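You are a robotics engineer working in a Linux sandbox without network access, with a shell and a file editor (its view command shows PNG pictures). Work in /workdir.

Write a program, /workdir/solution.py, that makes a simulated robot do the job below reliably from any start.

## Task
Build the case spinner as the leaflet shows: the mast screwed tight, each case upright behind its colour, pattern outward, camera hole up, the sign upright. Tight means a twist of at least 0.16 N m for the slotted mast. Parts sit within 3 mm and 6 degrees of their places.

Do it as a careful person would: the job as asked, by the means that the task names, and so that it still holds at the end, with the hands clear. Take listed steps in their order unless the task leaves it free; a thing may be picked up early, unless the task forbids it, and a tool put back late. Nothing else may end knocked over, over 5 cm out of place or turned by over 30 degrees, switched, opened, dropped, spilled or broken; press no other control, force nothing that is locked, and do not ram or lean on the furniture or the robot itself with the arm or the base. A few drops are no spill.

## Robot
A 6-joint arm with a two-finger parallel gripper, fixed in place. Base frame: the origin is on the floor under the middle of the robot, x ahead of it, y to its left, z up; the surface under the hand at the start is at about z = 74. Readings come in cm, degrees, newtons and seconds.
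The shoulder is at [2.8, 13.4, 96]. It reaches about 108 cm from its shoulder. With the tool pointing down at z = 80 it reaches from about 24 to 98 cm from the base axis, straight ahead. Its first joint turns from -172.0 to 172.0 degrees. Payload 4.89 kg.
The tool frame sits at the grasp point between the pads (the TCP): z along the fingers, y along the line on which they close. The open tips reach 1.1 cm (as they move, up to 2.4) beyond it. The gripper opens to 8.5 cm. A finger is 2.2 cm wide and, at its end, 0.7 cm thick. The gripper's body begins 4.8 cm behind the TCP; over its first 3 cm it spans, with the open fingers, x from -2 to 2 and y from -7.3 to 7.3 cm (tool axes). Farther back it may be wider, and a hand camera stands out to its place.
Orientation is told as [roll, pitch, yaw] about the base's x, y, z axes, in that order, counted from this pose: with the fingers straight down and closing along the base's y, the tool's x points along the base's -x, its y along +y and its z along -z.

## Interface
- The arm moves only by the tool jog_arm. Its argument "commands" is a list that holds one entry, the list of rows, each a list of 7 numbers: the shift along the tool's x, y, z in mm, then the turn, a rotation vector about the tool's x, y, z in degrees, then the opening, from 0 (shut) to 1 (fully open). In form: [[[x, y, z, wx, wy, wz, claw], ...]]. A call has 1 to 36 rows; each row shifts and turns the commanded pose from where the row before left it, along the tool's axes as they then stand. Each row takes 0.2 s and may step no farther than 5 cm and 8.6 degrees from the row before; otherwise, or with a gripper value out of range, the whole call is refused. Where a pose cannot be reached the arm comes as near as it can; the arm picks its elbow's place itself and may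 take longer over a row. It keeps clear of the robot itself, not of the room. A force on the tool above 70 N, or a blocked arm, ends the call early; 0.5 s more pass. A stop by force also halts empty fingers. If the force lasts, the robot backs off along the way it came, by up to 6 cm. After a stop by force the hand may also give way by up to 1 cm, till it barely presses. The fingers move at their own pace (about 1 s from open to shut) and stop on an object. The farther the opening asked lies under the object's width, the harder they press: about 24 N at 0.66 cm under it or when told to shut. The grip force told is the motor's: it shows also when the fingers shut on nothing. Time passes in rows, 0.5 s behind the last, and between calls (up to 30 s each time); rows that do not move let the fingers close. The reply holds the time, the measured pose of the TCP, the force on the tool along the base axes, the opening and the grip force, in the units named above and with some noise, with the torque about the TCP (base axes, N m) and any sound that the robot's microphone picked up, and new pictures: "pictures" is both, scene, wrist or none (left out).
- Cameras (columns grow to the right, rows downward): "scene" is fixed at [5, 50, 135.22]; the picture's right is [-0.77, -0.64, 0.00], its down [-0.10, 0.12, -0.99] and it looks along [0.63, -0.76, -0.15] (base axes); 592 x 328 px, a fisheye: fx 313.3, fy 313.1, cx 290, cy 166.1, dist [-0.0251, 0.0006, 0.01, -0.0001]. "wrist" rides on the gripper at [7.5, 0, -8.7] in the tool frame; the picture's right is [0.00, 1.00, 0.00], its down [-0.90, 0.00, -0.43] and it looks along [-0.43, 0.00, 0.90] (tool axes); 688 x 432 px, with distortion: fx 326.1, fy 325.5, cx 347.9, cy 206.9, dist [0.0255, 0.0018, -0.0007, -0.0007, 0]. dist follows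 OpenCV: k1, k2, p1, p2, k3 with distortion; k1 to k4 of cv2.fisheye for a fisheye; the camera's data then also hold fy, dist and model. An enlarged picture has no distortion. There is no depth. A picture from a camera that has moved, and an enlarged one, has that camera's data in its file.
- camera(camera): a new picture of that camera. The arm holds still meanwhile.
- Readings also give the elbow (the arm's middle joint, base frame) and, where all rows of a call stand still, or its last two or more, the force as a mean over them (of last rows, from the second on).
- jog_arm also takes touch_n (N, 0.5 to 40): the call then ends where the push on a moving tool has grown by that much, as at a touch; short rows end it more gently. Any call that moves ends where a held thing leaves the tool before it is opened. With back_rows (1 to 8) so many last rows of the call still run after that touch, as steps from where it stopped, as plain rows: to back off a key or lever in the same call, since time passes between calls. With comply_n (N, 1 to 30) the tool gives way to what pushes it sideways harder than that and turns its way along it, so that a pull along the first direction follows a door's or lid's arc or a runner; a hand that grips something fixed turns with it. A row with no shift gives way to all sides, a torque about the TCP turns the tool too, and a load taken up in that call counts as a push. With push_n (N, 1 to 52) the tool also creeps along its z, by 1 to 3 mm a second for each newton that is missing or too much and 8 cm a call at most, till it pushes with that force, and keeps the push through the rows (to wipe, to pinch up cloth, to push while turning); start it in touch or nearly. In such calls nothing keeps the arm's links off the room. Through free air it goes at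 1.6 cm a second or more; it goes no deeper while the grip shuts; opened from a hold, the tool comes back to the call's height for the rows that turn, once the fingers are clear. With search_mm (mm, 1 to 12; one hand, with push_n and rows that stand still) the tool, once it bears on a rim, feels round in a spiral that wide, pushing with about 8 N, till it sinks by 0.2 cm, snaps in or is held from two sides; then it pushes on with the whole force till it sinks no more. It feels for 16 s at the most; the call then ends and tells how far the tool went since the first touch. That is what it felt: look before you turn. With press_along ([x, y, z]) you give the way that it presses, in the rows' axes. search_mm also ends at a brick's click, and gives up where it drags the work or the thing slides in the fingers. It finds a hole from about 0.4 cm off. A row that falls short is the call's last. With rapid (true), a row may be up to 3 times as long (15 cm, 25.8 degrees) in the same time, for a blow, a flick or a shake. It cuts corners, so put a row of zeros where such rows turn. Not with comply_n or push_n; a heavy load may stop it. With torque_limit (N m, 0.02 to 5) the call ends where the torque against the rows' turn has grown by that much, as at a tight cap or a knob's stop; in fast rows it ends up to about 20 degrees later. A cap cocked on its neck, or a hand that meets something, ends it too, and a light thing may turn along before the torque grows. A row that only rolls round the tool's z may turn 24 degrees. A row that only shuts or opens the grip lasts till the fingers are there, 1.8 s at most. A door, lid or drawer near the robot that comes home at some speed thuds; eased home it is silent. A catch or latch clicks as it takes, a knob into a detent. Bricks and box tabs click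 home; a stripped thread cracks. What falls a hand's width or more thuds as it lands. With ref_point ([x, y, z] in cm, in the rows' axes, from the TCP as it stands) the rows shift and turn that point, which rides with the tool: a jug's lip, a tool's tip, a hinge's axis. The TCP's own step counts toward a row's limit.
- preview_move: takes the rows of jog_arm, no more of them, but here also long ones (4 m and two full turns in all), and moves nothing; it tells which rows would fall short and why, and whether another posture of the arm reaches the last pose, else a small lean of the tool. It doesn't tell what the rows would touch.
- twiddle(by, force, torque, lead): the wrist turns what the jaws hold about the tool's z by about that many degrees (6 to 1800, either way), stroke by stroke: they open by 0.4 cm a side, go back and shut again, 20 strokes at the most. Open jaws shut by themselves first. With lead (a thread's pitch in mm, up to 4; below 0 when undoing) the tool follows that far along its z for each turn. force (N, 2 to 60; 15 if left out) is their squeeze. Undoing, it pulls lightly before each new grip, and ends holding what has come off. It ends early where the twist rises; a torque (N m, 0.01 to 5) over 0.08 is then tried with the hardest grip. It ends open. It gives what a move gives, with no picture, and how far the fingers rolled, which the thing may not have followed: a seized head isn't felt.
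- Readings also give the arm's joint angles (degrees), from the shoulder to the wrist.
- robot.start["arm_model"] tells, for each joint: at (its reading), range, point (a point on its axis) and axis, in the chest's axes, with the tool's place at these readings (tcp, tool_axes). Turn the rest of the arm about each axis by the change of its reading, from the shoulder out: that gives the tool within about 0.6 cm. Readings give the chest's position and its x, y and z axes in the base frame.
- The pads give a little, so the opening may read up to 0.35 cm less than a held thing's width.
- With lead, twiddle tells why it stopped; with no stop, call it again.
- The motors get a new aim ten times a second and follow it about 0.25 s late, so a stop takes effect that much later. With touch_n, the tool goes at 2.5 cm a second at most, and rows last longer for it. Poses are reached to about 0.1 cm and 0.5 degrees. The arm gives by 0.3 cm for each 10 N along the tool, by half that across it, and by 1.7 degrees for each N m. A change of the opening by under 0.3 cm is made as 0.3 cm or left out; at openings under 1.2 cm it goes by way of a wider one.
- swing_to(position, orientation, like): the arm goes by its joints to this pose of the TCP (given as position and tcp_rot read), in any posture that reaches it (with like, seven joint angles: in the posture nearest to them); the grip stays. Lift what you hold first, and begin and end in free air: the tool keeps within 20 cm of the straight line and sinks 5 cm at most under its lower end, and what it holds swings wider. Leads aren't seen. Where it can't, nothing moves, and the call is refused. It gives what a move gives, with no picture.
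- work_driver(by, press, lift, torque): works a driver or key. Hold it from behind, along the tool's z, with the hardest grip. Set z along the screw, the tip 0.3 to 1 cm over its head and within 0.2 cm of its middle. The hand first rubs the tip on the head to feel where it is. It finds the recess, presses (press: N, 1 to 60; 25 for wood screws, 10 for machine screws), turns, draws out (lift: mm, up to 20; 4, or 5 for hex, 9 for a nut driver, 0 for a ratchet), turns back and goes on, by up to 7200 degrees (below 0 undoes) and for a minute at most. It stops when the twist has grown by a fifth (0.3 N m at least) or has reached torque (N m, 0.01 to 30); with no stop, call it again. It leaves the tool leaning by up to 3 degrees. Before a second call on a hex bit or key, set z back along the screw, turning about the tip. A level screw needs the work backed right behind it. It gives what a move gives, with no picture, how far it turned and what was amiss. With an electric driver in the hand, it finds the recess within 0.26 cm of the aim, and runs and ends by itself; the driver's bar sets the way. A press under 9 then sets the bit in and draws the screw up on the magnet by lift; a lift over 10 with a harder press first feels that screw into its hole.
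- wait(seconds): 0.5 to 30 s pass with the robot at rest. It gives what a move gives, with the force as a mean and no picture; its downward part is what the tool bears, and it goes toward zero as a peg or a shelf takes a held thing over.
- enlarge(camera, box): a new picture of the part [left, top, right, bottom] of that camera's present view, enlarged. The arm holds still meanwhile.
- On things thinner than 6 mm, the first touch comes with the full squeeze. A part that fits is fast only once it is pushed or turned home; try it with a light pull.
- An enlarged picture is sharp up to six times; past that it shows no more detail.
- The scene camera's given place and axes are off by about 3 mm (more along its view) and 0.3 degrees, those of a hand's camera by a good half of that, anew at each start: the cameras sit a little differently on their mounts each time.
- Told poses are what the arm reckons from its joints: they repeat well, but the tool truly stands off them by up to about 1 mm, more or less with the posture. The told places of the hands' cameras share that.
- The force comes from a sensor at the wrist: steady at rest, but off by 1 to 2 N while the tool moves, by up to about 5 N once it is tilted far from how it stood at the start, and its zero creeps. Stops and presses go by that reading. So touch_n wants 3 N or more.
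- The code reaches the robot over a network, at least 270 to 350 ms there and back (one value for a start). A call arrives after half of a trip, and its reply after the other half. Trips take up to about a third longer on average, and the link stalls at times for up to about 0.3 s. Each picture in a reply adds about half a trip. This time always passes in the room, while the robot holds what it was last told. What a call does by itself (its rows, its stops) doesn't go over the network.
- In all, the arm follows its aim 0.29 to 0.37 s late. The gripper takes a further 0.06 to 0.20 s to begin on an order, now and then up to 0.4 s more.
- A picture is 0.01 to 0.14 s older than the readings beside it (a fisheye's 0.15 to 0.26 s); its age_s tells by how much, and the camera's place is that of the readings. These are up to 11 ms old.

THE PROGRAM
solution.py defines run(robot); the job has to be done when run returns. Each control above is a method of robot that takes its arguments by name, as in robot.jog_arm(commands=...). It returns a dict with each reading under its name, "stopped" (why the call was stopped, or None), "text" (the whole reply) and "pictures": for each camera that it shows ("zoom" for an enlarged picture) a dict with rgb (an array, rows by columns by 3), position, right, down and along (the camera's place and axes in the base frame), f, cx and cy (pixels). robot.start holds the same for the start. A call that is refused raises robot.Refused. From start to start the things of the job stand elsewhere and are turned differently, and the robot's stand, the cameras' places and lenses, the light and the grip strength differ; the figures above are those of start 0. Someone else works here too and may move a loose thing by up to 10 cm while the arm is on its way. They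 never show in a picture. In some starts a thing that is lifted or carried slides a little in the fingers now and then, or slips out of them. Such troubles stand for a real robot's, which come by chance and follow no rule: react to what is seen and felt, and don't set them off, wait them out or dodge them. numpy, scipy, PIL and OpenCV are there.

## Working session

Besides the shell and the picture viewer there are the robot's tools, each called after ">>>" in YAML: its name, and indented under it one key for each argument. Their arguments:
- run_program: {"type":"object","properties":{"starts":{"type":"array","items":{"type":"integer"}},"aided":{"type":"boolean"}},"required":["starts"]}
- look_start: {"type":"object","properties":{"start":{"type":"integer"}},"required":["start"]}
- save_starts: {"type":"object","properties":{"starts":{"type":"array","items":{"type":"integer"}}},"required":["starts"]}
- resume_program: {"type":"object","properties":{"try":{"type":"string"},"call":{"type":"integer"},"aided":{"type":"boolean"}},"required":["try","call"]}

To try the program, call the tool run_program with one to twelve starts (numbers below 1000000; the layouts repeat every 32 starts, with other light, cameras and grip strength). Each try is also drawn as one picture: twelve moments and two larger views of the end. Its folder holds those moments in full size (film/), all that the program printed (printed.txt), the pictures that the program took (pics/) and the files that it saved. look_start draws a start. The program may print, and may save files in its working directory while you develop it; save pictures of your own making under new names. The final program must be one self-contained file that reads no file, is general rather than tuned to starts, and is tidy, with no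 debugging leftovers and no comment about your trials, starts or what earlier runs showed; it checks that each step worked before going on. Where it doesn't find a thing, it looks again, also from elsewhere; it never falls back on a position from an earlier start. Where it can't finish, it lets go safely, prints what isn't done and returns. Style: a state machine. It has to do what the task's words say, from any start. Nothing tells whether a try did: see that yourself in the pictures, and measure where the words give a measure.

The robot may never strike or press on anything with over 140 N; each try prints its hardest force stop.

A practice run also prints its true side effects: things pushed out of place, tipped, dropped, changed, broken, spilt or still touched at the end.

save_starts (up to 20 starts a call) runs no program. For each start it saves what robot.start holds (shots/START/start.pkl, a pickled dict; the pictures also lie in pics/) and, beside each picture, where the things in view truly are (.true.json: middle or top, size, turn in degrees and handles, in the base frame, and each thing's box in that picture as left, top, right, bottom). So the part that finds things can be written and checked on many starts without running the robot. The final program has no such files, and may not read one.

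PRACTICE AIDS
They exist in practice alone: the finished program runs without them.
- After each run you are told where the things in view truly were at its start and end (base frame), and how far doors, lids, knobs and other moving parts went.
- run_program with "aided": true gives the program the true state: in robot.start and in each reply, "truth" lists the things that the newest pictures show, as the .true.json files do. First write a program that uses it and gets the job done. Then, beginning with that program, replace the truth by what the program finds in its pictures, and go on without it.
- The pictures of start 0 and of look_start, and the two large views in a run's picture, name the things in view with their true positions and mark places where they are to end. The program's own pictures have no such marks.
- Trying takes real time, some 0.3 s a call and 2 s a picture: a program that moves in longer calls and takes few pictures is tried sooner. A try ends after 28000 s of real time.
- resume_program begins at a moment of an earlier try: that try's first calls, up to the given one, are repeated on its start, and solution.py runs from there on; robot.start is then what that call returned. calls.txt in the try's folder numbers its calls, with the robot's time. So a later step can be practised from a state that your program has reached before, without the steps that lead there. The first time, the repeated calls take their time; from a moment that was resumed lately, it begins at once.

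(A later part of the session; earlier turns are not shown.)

```bash
cd /workdir && cat src/40_sight.py
```

```text
# --------------------------------------------------------------------------
# Seeing
# --------------------------------------------------------------------------

# Hue range, and the chroma at which a pixel begins to count, both taken against the mat's colour.
HUES = {'blue': (80, 135, 0.2), 'green': (-168, -120, 0.17), 'orange': (-70, -42, 0.5), 'pink': (-5, 35, 0.26),
        'purple': (2, 56, 0.2), 'wood': (-58, -25, 0.22), 'yellow': (-85, -51, 0.33)}


def log_colours(rgb):
    """Red and blue against green, and the brightness, as logarithms."""
    levels = np.log(rgb + 4.0)
    return levels[..., 0] - levels[..., 1], levels[..., 2] - levels[..., 1], levels.max(-1)


def sample(image, pixels):
    pixels = pixels.astype(np.float32)
    return cv2.remap(image, pixels[..., 0], pixels[..., 1], cv2.INTER_LINEAR, borderMode=cv2.BORDER_CONSTANT)


def told_place(picture):
    axes = np.array([picture['right'], picture['down'], picture['along']]).T
    return pose(Rotation.from_matrix(axes).as_matrix(), picture['position'])


class Camera:
    """The hand camera: its told place on the tool, how far it truly sits off that, and the mat's colour in it."""

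    def __init__(self, picture, tool):
        self.mount = inverse(tool) @ told_place(picture)
        self.error = np.eye(4)
        self.tint = None

    def learn_tint(self, view):
        """Takes the commonest dull colour on the table in front of the robot for the mat's."""
        spots = np.mgrid[45:95, -30:50, TABLE_TOP:TABLE_TOP + 1].reshape(3, -1).T
        pixels = view.project(spots)
        red, blue, _ = log_colours(sample(view.rgb, pixels[None, view.shows(pixels)])[0])
        counts, reds, blues = np.histogram2d(red, blue, 30, [(-0.3, 0.1), (-0.3, 0.2)])
        i, j = np.unravel_index(cv2.blur(counts, (3, 3)).argmax(), counts.shape)
        alike = np.hypot(red - reds[i:i + 2].mean(), blue - blues[j:j + 2].mean()) < 0.04
        self.tint = np.median(red[alike]), np.median(blue[alike])

    def learn_mount(self, views):
        """Parts the told place on the tool from the steady offset between the arm's and the camera's readings."""
        terms = np.vstack([np.hstack([view.reading[:3, :3], np.eye(3)]) for view in views])
        offsets = np.hstack([(view.told - view.reading)[:3, 3] for view in views])
        turns = Rotation.from_matrix([view.reading[:3, :3].T @ view.told[:3, :3] for view in views])
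        self.mount = pose(turns.mean().as_matrix(), np.linalg.lstsq(terms, offsets, rcond=None)[0][:3])


class View:
    """One picture of the hand camera."""

    def __init__(self, picture, camera, reading, width):
        self.camera, self.reading, self.told = camera, reading, told_place(picture)
        self.rgb = cv2.GaussianBlur(picture['rgb'].astype(np.float32), (0, 0), 0.6)
        self.focal = np.array([picture['f'], picture.get('fy', picture['f'])])
        self.centre = np.array([picture['cx'], picture['cy']])
        self.bulge = picture.get('dist', np.zeros(4))[:4]
        self.maps = {}
        clear = np.zeros(self.rgb.shape[:2], np.uint8)
        clear[2:int(0.92 * len(clear)), 2:-2] = 1
        fingers = hand_balls(round(min(FULL_OPENING, width), 1))
        fingers = fingers[(fingers[:, 2] > -9) & (fingers[:, 0] < 3)]
        centres = carry(self.tool, fingers[:, :3])
        depths = carry(inverse(self.eye), centres)[:, 2]
        for pixel, depth, radius in zip(self.project(centres), depths, fingers[:, 3]):
            if depth > 2:
                cv2.circle(clear, tuple(map(int, pixel)), int(self.focal[0] * (radius + 0.27) / depth), 0, -1)
        self.clear = clear

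    @property
    def eye(self):
        return self.told @ self.camera.error

    @property
    def tool(self):
        return self.told @ inverse(self.camera.mount)

    def project(self, points):
        local = carry(inverse(self.eye), points)
        flat = np.clip(local[..., :2] / np.maximum(local[..., 2:], 1e-3), -4, 4)
        x, y = flat[..., 0], flat[..., 1]
        k1, k2, p1, p2 = self.bulge
        square = x * x + y * y
        gain = 1 + square * (k1 + k2 * square) + 2 * (p1 * y + p2 * x)
        return np.stack([x * gain + p2 * square, y * gain + p1 * square], -1) * self.focal + self.centre

    def shows(self, pixels):
        """Which pixels lie in the picture and are not covered by the fingers."""
        height, width = self.clear.shape
        return self.clear[np.clip(pixels[..., 1], 0, height - 1).astype(int),
                          np.clip(pixels[..., 0], 0, width - 1).astype(int)] > 0

    def paint(self, name):
        """How much each pixel looks like a paint, from 0 to 1."""
        if not self.maps:
            red, blue, light = log_colours(cv2.GaussianBlur(self.rgb, (0, 0), 0.6))
            red, blue = red - self.camera.tint[0], blue - self.camera.tint[1]
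            chroma = np.hypot(red, blue)
            on_mat = light[(chroma < 0.03) & (self.clear > 0)]
            light = light - (np.percentile(on_mat, 60) if len(on_mat) > 2000 else np.percentile(light, 55))
            self.maps = {'hue': np.degrees(np.arctan2(blue, red)), 'chroma': chroma, 'light': light,
                         'grey': 0.77 * red + 0.64 * blue, 'warm': 0.64 * red - 0.77 * blue}
        if name not in self.maps:
            self.maps[name] = self.likeness(name, *(self.maps[key] for key in ('hue', 'chroma', 'light', 'grey', 'warm')))
        return self.maps[name]

    @staticmethod
    def likeness(name, hue, chroma, light, grey, warm):
        if name in HUES:
            low, high, least = HUES[name]
            return ramp(hue, low - 4, low + 4) * ramp(-hue, -high - 4, -high + 4) * ramp(chroma, least, least + 0.15)
        dull = ramp(-chroma, -0.32, -0.22)
        if name == 'mat':
            return ramp(-chroma, -0.08, -0.04) * ramp(light, -1.2, -0.8)
        if name == 'white':
            return dull * ramp(light, -0.05, 0.25) * np.maximum(ramp(chroma, 0.03, 0.07), ramp(light, 0.25, 0.35))
        if name == 'paper':
            return dull * ramp(chroma, 0.05, 0.09) * ramp(light, -1.1, -0.8)
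        if name == 'metal':
            return dull * np.maximum(ramp(np.abs(light), 0.12, 0.35), ramp(chroma, 0.03, 0.07))
        neutral = ramp(grey, 0.04, 0.09) * ramp(-np.abs(warm), -0.14, -0.07) * ramp(-light, -0.2, 0.05)
        return dull * np.maximum(neutral, ramp(-light, 0.9, 1.3))


def first_hits(things, eye, rays):
    """For each ray: how far it goes, and the paint that it meets."""
    depths, paints = np.full(len(rays), np.inf), np.full(len(rays), None)

    def passing(centre, radius, directions):
        return centre @ centre - np.maximum(directions @ centre, 0) ** 2 < radius ** 2

    for thing in things:
        if not passing(thing.middle - eye, thing.kind.radius, rays).any():
            continue
        local_eye, local_rays = carry(inverse(thing.pose), eye), rays @ thing.pose[:3, :3]
        for solid in thing.kind.looks(thing.pose):
            near = np.flatnonzero(passing(solid.centre - local_eye, solid.radius, local_rays))
            if len(near):
                entries = solid.entry(local_eye, local_rays[near])
                is_first = entries < depths[near]
                depths[near[is_first]], paints[near[is_first]] = entries[is_first], solid.paint
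    return depths, paints


def outline(thing, view, others):
    """Points on the visible outlines of a thing's painted solids, with outward normals in the picture and paints."""
    eye = view.eye
    points, tangents, paints = [], [], []
    for solid in thing.kind.looks(thing.pose):
        corners = carry(thing.pose, solid.points)
        if solid.paint is None or ((corners - eye[:3, 3]) @ eye[:3, 2]).min() < 2:
            continue
        local = carry(inverse(eye), corners)
        flat = local[:, :2] / local[:, 2:] * view.focal
        loop = cv2.convexHull(flat.astype(np.float32), returnPoints=False)[:, 0]
        after = np.roll(loop, -1)
        lengths = np.linalg.norm(flat[after] - flat[loop], axis=1)
        ends = np.cumsum(lengths)
        marks = np.arange(1.0, ends[-1], max(3.0, ends[-1] / 110))
        side = np.searchsorted(ends, marks)
        steps = (corners[after] - corners[loop])[side]
        points.append(corners[after][side] - steps * ((ends[side] - marks) / lengths[side])[:, None])
        tangents.append(unit(steps))
        paints += [solid.paint] * len(marks)
    if not paints:
        return np.zeros((0, 3)), np.zeros((0, 2)), np.array([], object)
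    points, tangents, paints = np.vstack(points), np.vstack(tangents), np.array(paints, object)
    pixels = view.project(points)
    along = unit(view.project(points + 0.02 * tangents) - pixels)
    normals = np.stack([along[:, 1], -along[:, 0]], -1)
    keep = view.shows(pixels + 3 * normals) & view.shows(pixels - 3 * normals)
    points, tangents, normals, paints = points[keep], tangents[keep], normals[keep], paints[keep]
    reach = np.linalg.norm(points - eye[:3, 3], axis=1)
    rays = (points - eye[:3, 3]) / reach[:, None]
    outward = unit(np.cross(tangents, rays)) / view.focal[0]
    depths, met = first_hits([thing, *others], eye[:3, 3], unit(np.vstack([rays + k * outward for k in (-1.0, 0.3, 2.5)])))
    (inner, _, outer), (inner_paint, near_paint, outer_paint) = np.split(depths, 3), np.split(met, 3)
    keep = ((inner_paint == paints) & (inner > reach - 2 * thing.kind.radius)
            & (near_paint != paints) & (outer_paint != paints) & (outer > reach - 0.5))
    return points[keep], normals[keep], paints[keep]


def find_edges(view, pixels, normals, paints, radius):
    """Along each normal: the offset of the likeliest border of the paint, and how clear it is from 0 to 1."""
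    offsets = np.arange(-radius - 3, radius + 4)
    lines = pixels[:, None] + offsets[None, :, None] * normals[:, None]
    aside = normals[:, None, ::-1] * (1, -1)
    colours = sum(sample(view.rgb, lines + step * aside) for step in (-1, 0, 1)) / 3
    likeness = np.zeros(lines.shape[:2])
    for paint in set(paints):
        likeness[paints == paint] = sample(view.paint(paint), lines[paints == paint])
    slope = np.linalg.norm(colours[:, 4:-2] - colours[:, 2:-4], axis=-1)
    contrast = slope / (colours[:, 3:-3].mean(-1) + 25)
    inside = np.maximum(likeness[:, 1:-5], likeness[:, 2:-4])
    outside = np.minimum(likeness[:, 5:-1], likeness[:, 6:])
    border = np.where((paints == 'metal')[:, None], 0.25 + 0.5 * inside, (0.2 + 0.8 * inside) * (1 - 0.9 * outside))
    clarity = ramp(contrast, 0.03, 0.16) * border
    clarity[:, 1:-1] *= (slope[:, 1:-1] >= slope[:, :-2]) & (slope[:, 1:-1] >= slope[:, 2:])
    clarity[:, [0, -1]] = 0
    clarity *= view.shows(lines[:, 3:-3])
    appeal = clarity * np.sqrt(np.minimum(contrast, 0.6)) * np.exp(-0.7 * (offsets[3:-3] / radius) ** 2)
    rows, best = np.arange(len(pixels)), np.clip(appeal.argmax(1), 1, 2 * radius - 1)
    before, peak, after = (slope[rows, best + step] for step in (-1, 0, 1))
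    return best - radius + np.clip(0.5 * (after - before) / (2 * peak - before - after + 1e-6), -0.5, 0.5), clarity[rows, best]


class Match:
    """The outline of a thing in one view, paired with the edges found near it."""

    def __init__(self, thing, view, others, reach):
        self.thing, self.view = thing, view
        points, self.normals, paints = outline(thing, view, others)
        self.points = carry(inverse(thing.pose), points)
        self.scale = view.focal[0] / max(5.0, math.dist(thing.middle, view.eye[:3, 3]))
        self.radius = int(np.clip(reach * self.scale, 3, 30))
        self.edges, self.clarity = view.project(points), np.zeros(len(points))
        if len(points):
            offsets, self.clarity = find_edges(view, self.edges, self.normals, paints, self.radius)
            self.edges = self.edges + offsets[:, None] * self.normals

    def misses(self):
        return ((self.edges - self.view.project(carry(self.thing.pose, self.points))) * self.normals).sum(1)

    def hits(self):
        return ramp(self.clarity, 0.12, 0.35) * ramp(-np.abs(self.misses()), -1.4 - 0.05 * self.scale, -0.7)

    def equations(self, slack):
        """Weighted misses, and how they change as the thing and as the camera is shifted and turned."""
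        eye, points, misses = self.view.eye, carry(self.thing.pose, self.points), self.misses()
        local = carry(inverse(eye), points)
        pull = np.c_[self.normals, -(self.normals * local[:, :2]).sum(1) / local[:, 2]] * self.view.focal[0] / local[:, 2:]
        in_room = pull @ eye[:3, :3].T
        by_thing = np.c_[in_room, np.radians(np.cross(points - self.thing.middle, in_room))]
        by_camera = -np.c_[pull, np.radians(np.cross(local, pull))]
        weights = np.sqrt(self.clarity * min(1.0, 40 / len(points))) / (1 + (misses / max(0.8, slack * self.radius)) ** 2)
        return misses * weights, by_thing * weights[:, None], by_camera * weights[:, None]


def stiffness_of(thing, spread, frame):
    """How firmly a thing's middle is tied to its pose, if that may be off by a spread of shifts and turns in a frame."""
    frame = shift(*thing.middle) if frame is None else frame
    into_frame = np.kron(np.eye(2), frame[:3, :3].T)
    into_frame[:3, 3:] = frame[:3, :3].T @ np.radians(np.cross(np.eye(3), frame[:3, 3] - thing.middle)).T
    stiffness = into_frame.T @ np.diag(1 / np.square(spread)) @ into_frame
    if thing.kind.period == 0:
        stiffness[3:, 3:] += 1e4 * np.outer(thing.pose[:3, 2], thing.pose[:3, 2])
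    return stiffness


def adjust(things, views, others, spread, frame=None, reaches=(1.2, 0.6, 0.3, 0.15), camera=None):
    """Moves things, and a camera if one is given, until their outlines lie on the edges in the views."""
    stiffness = [stiffness_of(thing, spread, frame) for thing in things]
    if camera:
        stiffness.append(np.diag(1 / np.square([0.2, 0.2, 0.4, 0.25, 0.25, 0.25])))
    prior = block_diag(*stiffness)
    moved, matches = np.zeros(len(prior)), []
    for reach in reaches:
        matches = [Match(thing, view, [other for other in others if other is not thing], reach)
                   for thing in things for view in views]
        matches = [match for match in matches if len(match.points) >= 4]
        for slack in (1.0, 0.5, 0.25):
            normal, right = prior.copy(), -prior @ moved
            for match in matches:
                misses, by_thing, by_camera = match.equations(slack)
                terms, first = np.zeros((len(misses), len(prior))), 6 * things.index(match.thing)
                terms[:, first:first + 6] = by_thing
                if camera:
                    terms[:, -6:] = by_camera
                normal += terms.T @ terms
                right += terms.T @ misses
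            step = np.linalg.solve(normal, right)
            moved += step
            for thing, six in zip(things, step.reshape(-1, 6)):
                thing.pose = shift(*thing.middle) @ screw(six) @ shift(*-thing.middle) @ thing.pose
            if camera:
                camera.error = camera.error @ screw(step[-6:])
    return matches


class Fit:
    """A thing fitted to views, and how well they bear it out."""

    def __init__(self, thing, views, others, spread, **options):
        self.thing = Thing(thing.kind, thing.pose)
        matches = adjust([self.thing], views, [other for other in others if other is not thing], spread, **options)
        self.pose = self.thing.pose
        self.count = sum(len(match.points) for match in matches)
        self.support = sum(match.hits().sum() for match in matches) / (self.count + 8)


class Hull:
    """How well the views agree that a paint fills the space over an area of the table."""
    PITCH = 0.5

    def __init__(self, views, low, high, floor, screens):
        self.views, self.layers = views, {}
        self.open = [view.clear.astype(np.float32) for view in views]
        for (view, mask), thing in itertools.product(zip(views, self.open), screens):
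            for solid in thing.kind.solids:
                corners = carry(thing.pose, solid.points)
                if carry(inverse(view.eye), corners)[:, 2].min() > 2:
                    cv2.fillConvexPoly(mask, cv2.convexHull(view.project(corners).round().astype(np.int32)), 0)
        x, y = np.mgrid[low[0]:high[0]:self.PITCH, low[1]:high[1]:self.PITCH]
        self.ground = np.stack([x, y, floor(x, y)], -1)

    def layer(self, paint, height):
        key = paint, round(height, 1)
        if key not in self.layers:
            total, count = 0.0, 0.0
            for view, mask in zip(self.views, self.open):
                pixels = view.project(self.ground + height * UP)
                shown = sample(mask, pixels)
                total, count = total + shown * sample(view.paint(paint), pixels), count + shown
            self.layers[key] = ((total / np.maximum(count, 1)) ** 2).astype(np.float32)
        return self.layers[key]

    def scores(self, kind, placed):
        """For each spot: how well the part, placed over it like this, fills the hull and ends where that ends."""
        painted = [solid for solid in kind.looks(placed) if solid.paint]
        heights = carry(placed, np.vstack([solid.points for solid in painted]))[:, 2]
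        low, high = heights.min(), heights.max()
        levels = [high - 0.1] if high - low < 1.3 else np.linspace(low + 0.4, high - 0.4, min(5, 2 + int((high - low) / 3)))
        size = math.ceil((kind.radius + 1.5) / self.PITCH)
        x, y = np.mgrid[-size:size + 1, -size:size + 1] * self.PITCH
        total, count = 0.0, 0
        for level in levels:
            spots = carry(inverse(placed), np.stack([x, y, 0 * x + level], -1))
            paints = np.full(x.shape, None)
            for solid in painted:
                paints[(spots @ solid.planes[:, :3].T + solid.planes[:, 3]).max(-1) < 0.18] = solid.paint
            for paint in set(paints.flat) - {None}:
                inside = (paints == paint).astype(np.uint8)
                rim = cv2.dilate(inside, np.ones((7, 7), np.uint8)) - cv2.dilate(inside, np.ones((3, 3), np.uint8))
                weight = 0.3 if paint == 'metal' else 1.0
                template = weight * (inside / inside.sum() - 0.8 * rim / rim.sum())
                total = total + cv2.filter2D(self.layer(paint, level), -1, template, borderType=cv2.BORDER_CONSTANT)
                count += weight
        return total / count

    def guesses(self, kind, rest, most):
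        """The likeliest poses of a part that rests in a given way."""
        found = []
        for yaw in np.arange(0, max(kind.period, 1) if rest == 'upright' else 360, min(15.0, 90 / kind.radius)):
            scores = self.scores(kind, turn(z=yaw) @ kind.rests[rest])
            is_peak = (scores >= cv2.dilate(scores, np.ones((9, 9), np.uint8))) & (scores > 0.15)
            found += [(score, yaw, spot) for score, spot in zip(scores[is_peak], self.ground[is_peak])]
        kept = []
        for score, yaw, spot in sorted(found, key=lambda guess: -guess[0]):
            if len(kept) < most and not any(abs(wrap(yaw - y)) < 50 and math.dist(spot, s) < 3.5 for y, s in kept):
                kept.append((yaw, spot))
        return [shift(*spot) @ turn(z=yaw) @ kind.rests[rest] for yaw, spot in kept]


def slot_heading(views, top):
    """The direction of the slot across the mast's top: along it the brightness changes least."""
    along, across = np.mgrid[-1:1:41j, -0.9:0.9:73j]
    headings = np.arange(0, 180, 0.5)
    strengths = np.zeros(len(headings))
    for view in views:
        light = np.log(view.rgb.mean(-1) + 10)
        for i, angle in enumerate(headings):
            profile = sample(light, view.project(carry(top @ turn(z=angle), np.stack([along, across, 0 * along], -1)))).mean(0)
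            strengths[i] += np.square(np.diff(profile)).sum()
    best = headings[strengths.argmax()]
    offsets = wrap(2 * (headings - best)) / 2
    weights = np.maximum(strengths - 0.7 * strengths.max(), 0) * (np.abs(offsets) < 20)
    if strengths.max() < 3 * np.median(strengths):
        raise Trouble("the mast's slot cannot be made out")
    return best + weights @ offsets / weights.sum()
```

```bash
cd /workdir && cat src/50_world.py src/60_plan.py
```

```text
# --------------------------------------------------------------------------
# What is known of the table
# --------------------------------------------------------------------------

# How far a pose may be off, in shift and turn:
GUESSED = (1.5, 1.5, 0.6, 5.0, 5.0, 15.0)
LEVEL = (1.0, 1.0, 0.1, 0.15, 0.15, 10.0)       # standing flat, or seen from several sides before
SEATED = (0.3, 0.3, 0.5, 3.0, 3.0, 3.0)
ON_THE_POST = (0.15, 0.15, 0.08, 0.3, 0.3, 10.0)
IN_HAND = (0.4, 0.06, 0.4, 1.0, 4.0, 0.7)       # along the tool's axes
WELL_SEEN = 0.5


class World:
    """The things that were found, and the means to find them."""

    def __init__(self):
        self.things = []

    def every(self, kind):
        return [thing for thing in self.things if thing.kind is kind and not thing.is_lost]

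    def the(self, kind):
        if not self.every(kind):
            raise Trouble(f'the {kind.name} is not in sight')
        return self.every(kind)[0]

    def loose(self, kind):
        return [thing for thing in self.every(kind) if thing.base is None]

    def missing(self):
        return [kind for kind, count in NEEDED.items() if len(self.every(kind)) < count]

    def move(self, thing, where):
        """Gives a thing a new pose; what is built in on it goes along."""
        for rider in self.things:
            if rider.base is thing:
                self.move(rider, where @ inverse(thing.pose) @ rider.pose)
        thing.pose = where

    def floor(self, x, y):
        """The height of what a thing would rest on."""
        height = np.full(np.shape(x), TABLE_TOP)
        for kind, top in ((MAT, MAT_THICKNESS), (FOOT, FOOT_TOP), (DISC, DISC_PLATE)):
            for thing in self.every(kind):
                local = carry(inverse(thing.pose), np.stack([x, y, 0 * x + thing.pose[2, 3]], -1))
                local[..., 2] = kind.solids[0].centre[2]
                height = np.where(kind.solids[0].distance(local) < 0, np.maximum(height, thing.pose[2, 3] + top), height)
        return height

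    def rack_for(self, thing):
        """The rack that an upright case or sign must be standing in, unless that is known already."""
        place = thing.pose[:3, 3]
        if (thing.kind.rack is None or thing.rest != 'upright' or place[2] > TABLE_TOP + 2
                or any(math.dist(rack.pose[:3, 3], place) < 4 for rack in self.every(thing.kind.rack))):
            return []
        return [Thing(thing.kind.rack, shift(*place) @ turn(z=heading(thing.pose[:3, 0])))]

    def fit(self, thing, views, spread, **options):
        others = [other for other in self.things if not other.is_lost] + self.rack_for(thing)
        return Fit(thing, views, others, spread, **options)

    def settle(self, thing, views, **options):
        """Fits a guess to views; one that all but rests flat on what is under it is taken to do so."""
        fit = self.fit(thing, views, GUESSED, **options)
        flat = fit.thing.levelled()
        lowest = carry(flat.pose, flat.kind.corners)[:, 2].min()
        hover = lowest - self.floor(*flat.middle[:2]) if thing.kind not in (MAT, FOOT) else 0.0
        if (thing.kind.rack and thing.rest == 'upright') or gap(flat.pose, fit.pose)[1] > 5 or abs(hover) > 0.7:
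            return fit
        level = self.fit(Thing(thing.kind, shift(z=-hover) @ flat.pose), views, LEVEL, reaches=(0.5, 0.25, 0.15))
        return level if level.support > fit.support - (0.2 if thing.kind is MAST else 0.06) else fit

    def is_taken(self, thing):
        """Tells whether another part is known to be in this one's place."""
        body = carry(thing.pose, thing.kind.body)
        return any((other.distance(body) < 0.05).mean() > (0.12 if other.kind is thing.kind else 0.45)
                   for kind in NEEDED for other in self.every(kind) if math.dist(other.middle, thing.middle) < 20)

    def search(self, kind, views, low, high):
        """Adds the things of a kind that are missing and that the views show over an area."""
        wanted = NEEDED.get(kind, 1) - len(self.every(kind))
        screens = [thing for thing in self.things if thing.kind not in (MAT, FOOT, DISC) and not thing.is_lost]
        hull = Hull(views, low, high, self.floor, screens)
        fits = []
        for rest in kind.rests:
            guesses = hull.guesses(kind, rest, 3 + (3 if rest == 'upright' else 1) * wanted)
            fits += [self.settle(Thing(kind, guess), views, reaches=(1.5, 0.8, 0.4, 0.2)) for guess in guesses]
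            if wanted == 1 and any(fit.support > 0.8 and not self.is_taken(fit.thing) for fit in fits):
                break
        for _ in range(wanted):
            fits = [fit for fit in fits if fit.support > WELL_SEEN - 0.15 and not self.is_taken(fit.thing)]
            fits = [self.settle(fit.thing, views, reaches=(0.5, 0.2)) for fit in fits]
            best = max(fits, key=lambda fit: fit.support, default=None)
            if best is None or best.support < WELL_SEEN:
                break
            fits.remove(best)
            self.add(best.thing)

    def add(self, thing):
        lost = [other for other in self.things if other.kind is thing.kind and other.is_lost]
        if lost:
            self.things.remove(min(lost, key=lambda other: math.dist(other.middle, thing.middle)))
        self.things += [thing] + self.rack_for(thing)

    def search_table(self, kinds, views):
        """Searches the mat and the table round it."""
        middle = self.the(MAT).middle[:2]
        for kind in kinds:
            self.search(kind, views, middle - (27, 56), middle + (19.5, 56))

    def check_loose_things(self, view, spared):
        """Marks the loose parts as lost that a view should show plainly and does not."""
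        for thing in [thing for kind in NEEDED for thing in self.loose(kind) if thing is not spared]:
            pixels = view.project(carry(thing.pose, thing.kind.corners))
            if thing.kind is not FOOT and view.shows(pixels).mean() > 0.8 and math.dist(thing.middle, view.eye[:3, 3]) < 50:
                fit = self.fit(thing, [view], SEATED, reaches=(0.5, 0.25))
                thing.is_lost = fit.count > 30 and fit.support < 0.25


# --------------------------------------------------------------------------
# Planning
# --------------------------------------------------------------------------

X_AXIS, Y_AXIS = np.eye(3)[:2]
PAD_HALF = 1.1
APPROACH = 10.0


class Grasp:
    """A way to hold a part: the tool's pose in the part's frame, and the opening on it and on the way to it."""

    def __init__(self, tip, way, closing, width, room, cost, can_build=True):
        self.tool = pose(np.array([np.cross(closing, way), closing, way]).T, tip - way * tip_reach(width))
        self.width, self.opening, self.cost, self.can_build = width, width + room, cost, can_build


def slanted(lean, down=-UP):
    """The fingers' direction, leant from one that points down at the part toward the part's x axis."""
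    return down * math.cos(math.radians(lean)) + X_AXIS * math.sin(math.radians(lean))


def corner_drop(lean):
    """How far a leaning finger's corner lies under the middle of its tip."""
    return PAD_HALF * abs(math.sin(math.radians(lean)))


def round_grasps(width, height):
    return [Grasp(height * UP, -UP, turn(z=yaw)[:3, 1], width, room, 0.0)
            for yaw in range(0, 360, 15) for room in (2.4, 1.3)]


def mast_grasps():
    grasps = round_grasps(3.2, MAST_HEIGHT - 2.4)
    for lean, height, side in itertools.product((35, 45, 55), (5, 6.5, 8, 9.5), (-1, 1)):
        tip = np.array([1.05 - corner_drop(90 - lean), 0, height])
        grasps.append(Grasp(tip, slanted(lean), side * Y_AXIS, 1.6, 2.0, 0.1 * abs(height - 8), can_build=False))
    return grasps


def holder_grasps():
    grasps = []
    for x, lean, side in itertools.product((0, -2, 2, -2.7, 2.7, -3.3, 3.3), range(-60, 61, 15), (-1, 1)):
        cost = 0.05 * abs(x) + (0.4 if x * side > 0 else 0.0)
        for room in (2.0, 1.2):
            if abs(lean) <= 30:
                tip = np.array([x, 0.78, HOLDER_FRONT + 0.35 + corner_drop(lean)])
                grasps.append(Grasp(tip, slanted(lean), side * Y_AXIS, 0.3, room, cost))
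            if abs(x) < 3 or abs(lean) <= 15:
                tip = np.array([x, 0, 1.0 + corner_drop(lean)])
                grasps.append(Grasp(tip, slanted(lean), side * Y_AXIS, 1.86, room, cost + 0.3))
    lying = ((Y_AXIS, HOLDER_FRONT, (0.45, 0.0)), (-Y_AXIS, HOLDER_HEIGHT, (0.65, 0.0)))
    for (down, width, depths), lean, x, side in itertools.product(lying, (-55, -45, -35, 35, 45, 55), (0.5, 2.0), (-1, 1)):
        for depth, room in itertools.product(depths, (2.0, 1.2)):
            tip = np.array([-math.copysign(x, lean), 0, width / 2]) + down * (depth - corner_drop(lean))
            grasps.append(Grasp(tip, slanted(lean, down), side * UP, width, room, 1.0 - depth, can_build=False))
    return grasps


def case_grasps():
    """A hollow case sits firmly only by a top corner; the camera is put outside that, to see down the edge."""
    return [Grasp(np.array([3.25 * side, 0, CASE_HEIGHT - 1.1]) + 1.3 * slanted(lean), slanted(lean), -side * Y_AXIS, 1.14, room, 0.0)
            for side in (-1, 1) for lean in range(-40, 41, 10) for room in (2.0, 1.3)]


def sign_grasps():
    return [Grasp(np.array([x, 0, SIGN_HEIGHT - 2.6 + corner_drop(lean)]), slanted(lean), side * Y_AXIS, 0.4, room, 0.15 * abs(x))
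            for x in (0, -2, 2, -3.5, 3.5) for lean in range(-30, 31, 15) for side in (-1, 1) for room in (2.0, 1.2)]


GRASPS = {RING: round_grasps(4.8, 0.2), COLLAR: round_grasps(3.0, 0.2), DISC: round_grasps(3.4, 0.9),
          MAST: mast_grasps(), HOLDER: holder_grasps(), SIGN: sign_grasps(), **{case: case_grasps() for case in CASES.values()}}
LEAFLET = Kind('leaflet', [box((0, 15), (-27, 27), (0, 34))])
SHELF = Kind('shelf', [box((0, 30), (-80, 80), (0, 30))])


class Plan:
    """How a thing is held, and where it goes."""

    def __init__(self, thing, grasp, goal, cost):
        self.thing, self.grasp, self.goal, self.cost = thing, grasp, goal, cost


class Planner:
    """Finds grasps, places to set things down, places to look from, and ways that touch nothing."""

    def __init__(self, world, kinematics):
        self.world, self.kinematics = world, kinematics
        self.random = np.random.default_rng(1)

    def obstacles(self, spared=None):
        """The things, and the room behind and above the mat that the leaflet and the shelf may take up."""
        things = [thing for thing in self.world.things if thing is not spared]
        for mat in self.world.every(MAT):
            things += [Thing(LEAFLET, shift(*mat.pose[:3, 3]) @ shift(19.3) @ turn(y=35)), Thing(SHELF, shift(*mat.pose[:3, 3]) @ shift(18, 0, 64))]
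        return things

    def balls(self, tools, width, load=None):
        """The hand, the wrist's joints and the points of a load, as balls for each pose of the tool."""
        balls = hand_balls(round(width, 1))
        if load is not None:
            balls = np.vstack([balls, np.c_[load, np.zeros(len(load))]])
        centres = np.einsum('nij,bj->nbi', tools[:, :3, :3], balls[:, :3]) + tools[:, None, :3, 3]
        return np.concatenate([centres, self.kinematics.solve(tools)[2]], 1), np.r_[balls[:, 3], 6.0, 6.0, 6.0]

    def clearances(self, tools, width, obstacles, load=None):
        """For the table and each obstacle, and for each pose of the tool: the gap, up to 3 cm."""
        centres, radii = self.balls(np.array(tools), width, load)
        gaps = [(centres[..., 2] - radii).min(1) - TABLE_TOP]
        radii = np.broadcast_to(radii, centres.shape[:2])
        for thing in obstacles:
            local = np.abs(carry(inverse(thing.pose), centres) - thing.kind.centre) - thing.kind.half
            is_near = local.max(-1) < radii + 3
            distances = np.full(radii.shape, 3.0)
            if is_near.any():
                distances[is_near] = thing.distance(centres[is_near]) - radii[is_near]
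            gaps.append(distances.min(1))
        return np.minimum(gaps, 3.0)

    def tightness(self, grasp, where, thing, way_out):
        """A cost for how near the hand comes to things, holding a part at a pose and leaving it open; infinite for a touch."""
        tool, others = where @ grasp.tool, self.obstacles(thing)
        shut = self.clearances([shift(z=rise) @ tool for rise in (0, 2, 4.5)], grasp.width, others).min(1)
        leaving = [shift(*way_out * distance) @ tool for distance in (0, 1.2, 2.5, 4, 6, 8, APPROACH)]
        opened = self.clearances(leaving, grasp.opening, others + [Thing(thing.kind, where)]).min(1)
        gaps = np.minimum(np.r_[shut, 3.0], opened)
        return math.inf if gaps.min() < 0.08 else 3 * np.square(np.maximum(0.9 - gaps, 0)).sum()

    def strain(self, tools, offsets):
        """A cost for each pose that grows with lean and near the end of the reach; infinite if it or a pose off it is beyond."""
        reserve, last, _ = self.kinematics.solve(tools)
        for offset in offsets:
            beside = tools.copy()
            beside[:, :3, 3] += offset
            reserve = np.minimum(reserve, self.kinematics.solve(beside)[0])
        lean = np.degrees(np.arccos(np.clip(-tools[:, 2, 2], -1, 1)))
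        cost = 0.015 * lean + 0.25 * np.maximum(4 - reserve, 0) + 0.003 * np.abs(last)
        return np.where((reserve < 0) | (lean > 63) | (np.abs(tools[:, 2, 1]) > 0.35), math.inf, cost)

    def plans(self, thing, goals, rise, is_building):
        """Ways to take a thing to one of some poses, coming down from a rise above it; about the cheapest first."""
        grasps = [grasp for grasp in GRASPS[thing.kind] if grasp.can_build or not is_building]
        holds = np.array([grasp.tool for grasp in grasps])
        picks = thing.pose @ holds
        costs = self.strain(picks, [4.5 * UP, -APPROACH * picks[:, :3, 2]]) + [grasp.cost for grasp in grasps]
        costs = costs + np.array([cost + self.strain(goal @ holds, [max(rise + 1, 6) * UP]) for goal, cost in goals])
        at_pick, queue = {}, []
        for index in np.argsort(costs, axis=None)[:600]:
            g, h = np.unravel_index(index, costs.shape)
            while queue and queue[0].cost <= costs[g, h]:
                yield queue.pop(0)
            if costs[g, h] == math.inf:
                return
            if h not in at_pick:
                at_pick[h] = self.tightness(grasps[h], thing.pose, thing, -picks[h, :3, 2])
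            if at_pick[h] < math.inf:
                cost = costs[g, h] + at_pick[h] + self.tightness(grasps[h], goals[g][0], thing, UP)
                if cost < math.inf:
                    queue = sorted(queue + [Plan(thing, grasps[h], goals[g][0], cost)], key=lambda plan: plan.cost)
        yield from queue

    def free_places(self, thing, rests):
        """Poses on open parts of the mat, each with a cost."""
        mat = self.world.the(MAT)
        spots = carry(mat.pose, np.mgrid[-10:8.1:2, -34:34.1:2, 1:2].reshape(3, -1).T * (1, 1, MAT_THICKNESS))
        room = np.min([other.distance(spots + height * UP) for other in self.obstacles(mat) for height in (0.5, 3)], axis=0)
        costs = 0.3 * np.maximum(13 - room, 0) + 0.01 * np.linalg.norm(spots - thing.middle, axis=1)
        chosen = []
        for i in np.argsort(costs):
            if len(chosen) < 5 and room[i] > thing.kind.half[0] + 1 and all(math.dist(spots[i], spots[j]) > 5 for j in chosen):
                chosen.append(i)
        return [(shift(*spots[i]) @ turn(z=yaw) @ thing.kind.rests[rest], costs[i])
                for i in chosen for rest in rests for yaw in range(0, 360, 30)]

    def detour(self, thing, goals, rise):
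        """A plan that sets a thing down where it can be taken in a better way."""
        for rests in (['upright'], [rest for rest in thing.kind.rests if rest.endswith('end')]):
            places = self.free_places(thing, rests) if thing.kind.rack is None else []
            for plan in itertools.islice(self.plans(thing, places, 2, False) if places else (), 12):
                before, thing.pose = thing.pose, plan.goal
                onward = goals if rests == ['upright'] else self.free_places(thing, ['upright'])
                can_go_on = any(self.plans(thing, onward, rise, True))
                thing.pose = before
                if can_go_on:
                    return plan
        return None

    def viewpoint(self, target, yaw, tilt, distance, camera):
        """A pose in reach and in free air from which the camera sees a point about as asked, or None."""
        options = itertools.product((0, -25, 25, -50, 50, -80, 80, 180), (1, 0.6, 1.3, 0.2), (0, 5, -4, 11))
        for swing, share, farther in sorted(options, key=lambda o: abs(o[0]) / 25 + 3 * abs(o[1] - 1) + abs(o[2]) / 6):
            tool = turn(z=yaw + swing) @ turn(y=12 - tilt * share) @ pose(POINTING_DOWN)
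            sight = (turn(z=yaw + swing) @ turn(y=-tilt * share))[:3, :3] @ -UP
            tool = shift(*(target - (distance + farther) * sight - carry(tool, camera.mount[:3, 3]))) @ tool
            if self.kinematics.reserve(tool) > 1.5 and self.clearances([tool], FULL_OPENING, self.obstacles()).min() > 2.5:
                return tool
        return None

    def is_open(self, a, b, width, obstacles, load, is_level_leg):
        """Tells whether the straight way between two poses is in reach and no tighter than it has to be."""
        tools = np.array([a] + self.kinematics.between(a, b, 2.0, 8.0))
        reserve = self.kinematics.solve(tools)[0]
        if reserve.min() < min(0.0, reserve[0] - 0.1):
            return False
        gaps = self.clearances(tools, width, obstacles, load)
        if is_level_leg:
            return bool((gaps.min(1) > np.minimum(1.5, np.maximum(0.5, np.minimum(gaps[:, 0], gaps[:, -1]) - 0.15))).all())
        return bool((gaps.min(1) > np.minimum(0.3, np.minimum(gaps[:, 0], gaps[:, -1]) - 0.1)).all())

    def route(self, start, goal, width, held=None, hold=None):
        """Waypoints that lead up from a pose, across above the loose things, and down to another pose."""
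        obstacles, load = self.obstacles(held), None if held is None else carry(hold, held.kind.body)
        depth = max(tool[2, 3] - (centres[0, :, 2] - radii).min()
                    for tool in (start, goal) for centres, radii in [self.balls(tool[None], width, load)])
        is_short = math.dist(start[:2, 3], goal[:2, 3]) < 4 and gap(start, goal)[1] < 15
        lowest = max(start[2, 3], goal[2, 3]) if is_short else TABLE_TOP + 9 + depth
        for attempt in range(200):
            rises = (3 * attempt,) * 2 if attempt < 8 else self.random.uniform(-6, 20, 2)
            first, last = (shift(z=max(0.0, lowest + rise - tool[2, 3])) @ tool for tool, rise in zip((start, goal), rises))
            across = [first, last]
            if attempt >= 8:
                ways = self.kinematics.between(first, last, 4.0, 10.0)
                across.insert(1, shift(*self.random.normal((-6, 0, 4), (9, 9, 6))) @ ways[self.random.integers(len(ways))])
            if (all(self.is_open(a, b, width, obstacles, load, True) for a, b in zip(across, across[1:]))
                    and all(self.is_open(a, b, width, obstacles, load, False) for a, b in ((start, first), (last, goal)))):
                return across + [goal]
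        raise Trouble('no free way was found')
```

```bash
cd /workdir && cat dev/truth.py dev/collect.py tmp/common.py tmp/t6.py; ls runs; cat shots/2/pics/*wrist*.true.json 2>/dev/null | head -c 1500; ls shots/2 shots/2/pics
```

```text
def truth_thing(t):
    """Thing from a truth record (dev only)"""
    n, c, yaw, tilt = t['name'], np.array(t['centre'], float), t.get('yaw', 0), t.get('tilt', 0)
    if n == 'spinner foot': return Thing(FOOT, shift(c[0], c[1], 74.8))
    if n == 'spinner work mat': return Thing(MAT, shift(c[0], c[1], 74.0))
    kind = {'wide bearing ring': RING, 'small collar': COLLAR, 'spinner disc': DISC, 'slotted mast': MAST, 'case holder': HOLDER, 'shop sign': SIGN}.get(n)
    if n.endswith(' case'):
        kind = CASES[n.split()[0]]; R = turn(z=yaw) @ turn(x=tilt - 90)
    elif kind is None: return None
    elif kind is DISC: R = turn(z=yaw + 90)
    else: R = turn(z=yaw)
    return Thing(kind, shift(*c) @ R @ shift(*-kind.centre)) if (tilt < 3 or n.endswith(' case')) else None

TRUE_NAMES = {'ring': 'wide bearing ring', 'collar': 'small collar', 'disc': 'spinner disc', 'mast': 'slotted mast', 'holder': 'case holder', 'sign': 'shop sign', 'foot': 'spinner foot', 'mat': 'spinner work mat', 'blue case': 'blue dragon case', 'pink case': 'pink dotted case', 'green case': 'green star case', 'orange case': 'orange flower case'}
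def nearest_truth(thing, truth):
    c = [t for t in truth if t['name'] == TRUE_NAMES.get(thing.kind.name)]
    return min(c, key=lambda t: math.dist(t['centre'], thing.middle)) if c else None

import pickle, builtins
def log(*a):
    with open('log.txt', 'a') as f: builtins.print(*a, file=f)
def viewpoint(target, distance, tilt, yaw):
    tool = turn(z=yaw) @ turn(y=12 - tilt) @ pose(POINTING_DOWN)
    sight = (turn(z=yaw) @ turn(y=-tilt))[:3, :3] @ -UP
    return shift(*(np.array(target) - distance * sight - carry(tool, (7.5, 0, -8.7)))) @ tool
def run(robot):
    arm = Arm(robot); shots = {}; T = {}
    def shot(name, tool):
        if arm.kinematics.reserve(tool) < 0:
            log(name, 'unreachable', arm.kinematics.reserve(tool)); return
        z = max(arm.aim[2, 3], tool[2, 3], 100)
        up = lambda t: shift(z=z - t[2, 3]) @ t
        why = arm.move(up(arm.aim), up(tool), tool)
        r = robot.camera(camera='wrist')
        for t in r['truth']: T[(t['name'], tuple(t['centre']))] = t
        shots[name] = dict(pic=r['pictures']['wrist'], tool=arm.tool, aim=arm.aim, width=arm.width, truth=r['truth'])
        log(name, why, arm.reading['time'], np.round(gap(arm.tool, tool), 2))
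    def get(name): return [np.array(t['centre']) for t in T.values() if t['name'] == name]
    shot('over', viewpoint((66, 11, 75), 54, 24, 0))
    f = get('spinner foot')[0] * [1, 1, 0] + [0, 0, 76]
    shot('s1', viewpoint(f + (-6, 28, 0), 42, 30, 0))
    shot('s2', viewpoint(f + (-4, 26, 0), 42, 10, -90))
    shot('s3', viewpoint(f + (-2, -4, 0), 42, 10, -90))
    shot('s4', viewpoint(f + (-6, -8, 0), 42, 30, 0))
    shot('s5', viewpoint(f + (-6, -34, 0), 42, 30, 0))
    shot('s6', viewpoint(f + (-4, -20, 0), 42, 10, 90))
    shot('s7', viewpoint(f + (0, -40, 0), 42, 20, 90))
    for i, h in enumerate(get('case holder')[:2]):
        shot('h%da' % i, viewpoint(h, 26, 30, 50))
        shot('h%db' % i, viewpoint(h, 26, 25, -50))
    m = get('slotted mast')[0]
    shot('m1', viewpoint(m + (0, 0, 7.5 if m[2] > 80 else 0), 26, 15, 40))
    shot('g1', viewpoint(get('shop sign')[0] + (0, 0, 3), 27, 15, 80))
    for i, (yaw, d, tilt) in enumerate(((130, 30, 12), (45, 30, 25), (-45, 40, 25), (-130, 30, 12))):
        shot('c%d' % i, viewpoint(f, d, tilt, yaw))
    d = get('spinner disc')[0]
    for i, (yaw, dist, tilt) in enumerate(((-110, 30, 12), (-20, 30, 30), (70, 40, 25), (160, 30, 12))):
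        shot('d%d' % i, viewpoint(d, dist, tilt, yaw))
    shot('k1', viewpoint(get('orange flower case')[0] + (0, 0, 5), 24, 20, 75))
    shot('up', viewpoint((95, f[1], 125), 60, 90, 0))
    pickle.dump(dict(shots=shots, truth=list(T.values()), start=robot.start), open('data.pkl', 'wb'))
import glob, pickle, numpy as np, cv2, sys, time
SRC=''.join(open(p).read() for p in sorted(glob.glob('/workdir/src/*.py')))
exec(compile(SRC,'src','exec'))
exec(open('/workdir/dev/truth.py').read())
STARTS=[33,35,43,45,46,54,61]
def load(s): return pickle.load(open(f'/workdir/runs/011_start{s}/data.pkl','rb'))
np.set_printoptions(suppress=True,linewidth=220,precision=2)
def views_of(D):
    S=D['shots']; cam=Camera(S['over']['pic'],S['over']['tool'])
    V={n:View(s['pic'],cam,s['tool'],s['width']) for n,s in S.items() if n!='up'}
    cam.learn_tint(V['over']); cam.learn_mount(list(V.values()))
    return cam,V
def draw(view,things,others=None,reach=0.3,sc=2):
    im=cv2.resize(np.clip(view.rgb,0,255).astype(np.uint8)[...,::-1],None,fx=sc,fy=sc,interpolation=cv2.INTER_CUBIC)
    edge=cv2.morphologyEx(cv2.resize(view.clear,None,fx=sc,fy=sc),cv2.MORPH_GRADIENT,np.ones((2,2)))>0; im[edge]=(255,255,0)
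    for t in things:
        m=Match(t,view,[o for o in (others or things) if o is not t],reach)
        if not len(m.points): continue
        for p,h in zip(view.project(carry(t.pose,m.points)),m.hits()):
            cv2.circle(im,tuple(np.round((p+.5)*sc-.5).astype(int).tolist()),1,(0,255,0) if h>.5 else (0,0,255),-1)
    return np.ascontiguousarray(im[::-1,::-1])
NOM=pose(np.array([[0,1,0],[-np.cos(np.radians(25.49)),0,-np.sin(np.radians(25.49))],[-np.sin(np.radians(25.49)),0,np.cos(np.radians(25.49))]]).T,(7.5,0,-8.7))
def zoom_view(path,tint,width=8.5):
    r=pickle.load(open(path,'rb')); p=list(r['pictures'].values())[-1]; T=told_place(p)@inverse(NOM)
    cam=Camera(p,T); cam.tint=tint; return View(p,cam,T,width),r.get('truth')
def racks(things):
    out=[]
    for t in things:
        if t.kind in CASES.values() or t.kind is SIGN:
            out.append(Thing(SIGN_RACK if t.kind is SIGN else CASE_RACK, shift(*t.pose[:2,3],74.8)@turn(z=heading(t.pose[:3,0]))))
    return out
def wire(im,view,thing,sc,col=(255,0,255)):
    im=np.ascontiguousarray(im[::-1,::-1])
    for so in thing.kind.solids:
        P=(view.project(carry(thing.pose,so.points))+.5)*sc-.5
        cv2.polylines(im,[cv2.convexHull(P.astype(np.float32)).round().astype(np.int32)],True,col,1)
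    return np.ascontiguousarray(im[::-1,::-1])
def calibrated(st):
    D=load(st); cam,V=views_of(D)
    G=[t for t in map(truth_thing,D['truth']) if t]; R=racks(G)
    f=[t for t in G if t.kind is FOOT][0]; before=f.middle
    adjust([t for t in G if t.kind in (FOOT,DISC)],list(V.values()),G+R,LEVEL,camera=cam)
    for t in G+R:
        if t.kind not in (FOOT,DISC): t.pose=shift(*(f.middle-before)*[1,1,0])@t.pose
    return D,cam,V,G,R
def crop(view,things,others,thing,size=340,sc=None,reach=.3):
    px=view.project(carry(thing.pose,thing.kind.corners)); c=(px.max(0)+px.min(0))/2; ext=(px.max(0)-px.min(0)).max()+16
    sc=sc or max(1,int(size/ext+.5)); im=draw(view,things,others,reach,sc)[::-1,::-1]
    im=np.pad(im,((1500,1500),(1500,1500),(0,0))); u,v=(np.clip(c,-100,800)*sc+1500).astype(int)
    return np.ascontiguousarray(im[v-size//2:v+size//2,u-size//2:u+size//2][::-1,::-1])
def sheet(ims,cols=4,path='/workdir/tmp/a.png'):
    while len(ims)%cols: ims.append(ims[0]*0)
    cv2.imwrite(path,np.vstack([np.hstack(ims[i:i+cols]) for i in range(0,len(ims),cols)]))
exec(open('/workdir/tmp/common.py').read())
for st in ([int(a) for a in sys.argv[1:]] or STARTS):
    D=load(st); cam,V=views_of(D); W=World(); t0=time.process_time()
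    W.search(MAT,[V['over']],(45,-50),(100,70))
    S=[V[n] for n in V if n[0]=='s']
    W.search_table([FOOT,DISC],S)
    adjust([W.the(FOOT),W.the(DISC)],[V[n] for n in V if n[0] in 'sc'],W.things,LEVEL,camera=cam)
    adjust([W.the(MAT)],S,W.things,LEVEL)
    W.search_table(W.missing(),S)
    if W.every(MAST) and W.the(MAST).rest=='lying':
        m=W.the(MAST).middle[:2]; W.search(MAST_PEG,S+[V['m1']],m-9,m+9); print('peg',[(t.pose[:3,3]-W.the(FOOT).pose[:3,3]) for t in W.every(MAST_PEG)])
    print(st,'missing',[k.name for k in W.missing()],round(time.process_time()-t0,1),'err',cam.error[:3,3],rotation_vector(cam.error[:3,:3]))
    o=[]
    for t in W.things:
        tr=nearest_truth(t,D['truth'])
        if not tr: continue
        f=Fit(t,S,W.things,LEVEL,reaches=(.2,)); d=math.dist(t.middle,tr['centre']); dy=wrap(heading(t.pose[:3,0])-tr['yaw']-(90 if t.kind is DISC else 0))
        bad=(d>0.4 and t.kind not in (MAT,)) or (t.kind.period==360 and abs(dy)>2) or t.rest!='upright' or f.support<0.65
        if t.kind.rack and t.kind is not SIGN:
            g=W.settle(Thing(t.kind,t.pose@turn(z=180)),S) ; W.things.remove(t) if False else None
            keep=W.things; W.things=[x for x in keep if x is not t]; g=W.settle(Thing(t.kind,t.pose@turn(z=180)),S); W.things=keep
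            o.append(f'{t.kind.name[:4]} {dy:.0f} {f.support:.2f}/{g.support:.2f}')
        elif bad: o.append(f'{t.kind.name} d={d:.2f} dy={dy:.0f} {t.rest} tilt={angle_between(t.pose[:3,2],UP):.0f}/{tr["tilt"]} s={f.support:.2f}')
    print('  ',' | '.join(o))
002_start1
004_start4
005_start4
006_start4
007_start4
008_start1
008_start22
008_start24
009_start11
011_start33
011_start34
011_start35
011_start43
011_start45
011_start46
011_start49
011_start54
011_start56
011_start57
011_start60
011_start61
{"time_s": 0.0, "things": [{"name": "wide bearing ring", "centre": [61.0, 8.6, 75.2], "size": [4.8, 4.6, 0.9], "yaw": -158.0, "tilt": 0, "foot_top_z": [74.8, 75.7], "box": [410, 106, 448, 145]}, {"name": "small collar", "centre": [70.4, 17.9, 75.2], "size": [3.0, 2.9, 0.9], "yaw": -69.0, "tilt": 0, "foot_top_z": [74.8, 75.7], "box": [475, 181, 498, 204]}, {"name": "case holder", "centre": [68.8, -33.4, 77.8], "size": [9.3, 1.9, 6.0], "yaw": -7.0, "tilt": 0, "foot_top_z": [74.8, 80.8], "box": [93, 147, 136, 230]}, {"name": "orange flower case", "centre": [85.8, 26.5, 82.3], "size": [8.6, 14.9, 1.2], "yaw": -90.0, "tilt": 92, "foot_top_z": [74.8, 89.7], "box": [519, 284, 613, 356]}, {"name": "case holder", "centre": [61.2, -24.9, 77.8], "size": [9.3, 1.9, 6.0], "yaw": 47.0, "tilt": 0, "foot_top_z": [74.8, 80.8], "box": [112, 94, 207, 162]}, {"name": "green star case", "centre": [85.8, -25.5, 82.3], "size": [8.6, 14.9, 1.2], "yaw": -90.0, "tilt": 92, "foot_top_z": [74.8, 89.7], "box": [135, 285, 176, 330]}, {"name": "case holder", "centre": [54.5, -9.3, 74.9], "size": [9.3, 1.9, 6.0], "yaw": 85.0, "tilt": 90, "foot_top_z": [74.0, 75.9], "box": [247, 40, 327, 102]}, {"name": "blue dragon case", "centre": [85.8, 38.5, 82.3], "size": [8.6, 14.9, 1.2], "yaw": -90.0, "tilt": 92,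 "foot_top_z": [74.8, 89.7], "box": [571, 278, 716, 359]}, {"name": "case holder", "centre": [73.1, -21.7, 77.8], "size": [9.3, 1.9, 6.0], "yaw": 89.0, "tilt": 0, "foot_top_z": [74.8, 80.8], "box": [159, 201, shots/2:
pics
start.pkl

shots/2/pics:
000_scene.json
000_scene.png
000_scene.true.json
000_wrist.json
000_wrist.png
000_wrist.true.json
```

View /workdir/start0/pics/000_scene.png

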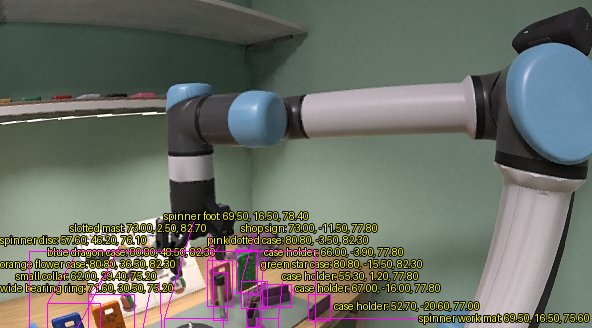

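```bash
cd /workdir && export OMP_NUM_THREADS=1; (python tmp/t6.py 33 35 43 45 > tmp/o1.txt 2>&1 & python tmp/t6.py 46 54 61 > tmp/o2.txt 2>&1; wait); cat tmp/o1.txt tmp/o2.txt; cat tmp/sheet2.py; python tmp/sheet2.py tmp/a.png 0.8 33:over 33:s4 61:s5 61:s1
```

```text
33 missing [] 13.8 err [ 0.13 -0.13 -0.1 ] [-0.26  0.09  0.05]
   blue -0 0.90/0.88 | pink -0 0.90/0.85 | oran -0 0.83/0.81 | gree -180 0.88/0.87 | holder d=0.25 dy=0 on its front tilt=90/90 s=0.94
peg [array([  3.43, -13.95,   0.16])]
35 missing [] 13.6 err [ 0.  -0.   0.3] [ 0.11  0.08 -0.05]
   blue 180 0.90/0.89 | pink -0 0.88/0.85 | oran -180 0.83/0.83 | gree -0 0.88/0.88 | mast d=0.40 dy=-93 lying tilt=88/88 s=0.58
43 missing [] 14.0 err [ 0.16  0.02 -0.3 ] [ 0.1  -0.03 -0.13]
   blue 180 0.89/0.88 | pink -0 0.90/0.87 | oran 0 0.83/0.81 | gree -180 0.88/0.87
45 missing [] 14.2 err [-0.06 -0.14  0.05] [-0.27  0.02  0.14]
   blue 180 0.90/0.89 | pink -0 0.91/0.87 | oran -0 0.81/0.80 | gree 180 0.88/0.87 | holder d=0.22 dy=0 upright tilt=0/0 s=0.65
46 missing [] 13.7 err [-0.04 -0.15 -0.01] [-0.26  0.35  0.03]
   blue -0 0.88/0.89 | pink -0 0.90/0.87 | oran 180 0.82/0.82 | gree 0 0.87/0.85 | holder d=0.04 dy=-1 on its front tilt=90/90 s=0.92
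54 missing [] 14.7 err [-0.06 -0.03 -0.04] [-0.06  0.04 -0.  ]
   blue 180 0.89/0.88 | pink -0 0.89/0.87 | oran -0 0.82/0.82 | gree 180 0.88/0.87
peg []
61 missing [] 13.7 err [-0.   -0.16 -0.09] [-0.27  0.14  0.05]
   blue -0 0.86/0.84 | pink 0 0.85/0.82 | oran -1 0.73/0.70 | gree 180 0.82/0.81 | mast d=0.11 dy=-178 lying tilt=88/88 s=0.70 | holder d=0.12 dy=-0 on its back tilt=90/90 s=0.91
import sys,pickle,cv2,numpy as np
# sheet2.py OUT scale start:name ...
out=sys.argv[1]; sc=float(sys.argv[2]); ims=[]
for a in sys.argv[3:]:
    s,n=a.split(':'); D=pickle.load(open(f'/workdir/runs/011_start{s}/data.pkl','rb'))['shots']
    im=np.ascontiguousarray(D[n]['pic']['rgb'][::-1,::-1,::-1]); im=cv2.resize(im,None,fx=sc,fy=sc,interpolation=cv2.INTER_AREA)
    cv2.putText(im,a,(5,20),0,0.6,(0,255,255),2); ims.append(im)
c=int(1400//ims[0].shape[1])
while len(ims)%c: ims.append(ims[0]*0)
cv2.imwrite(out,np.vstack([np.hstack(ims[i:i+c]) for i in range(0,len(ims),c)]))
```

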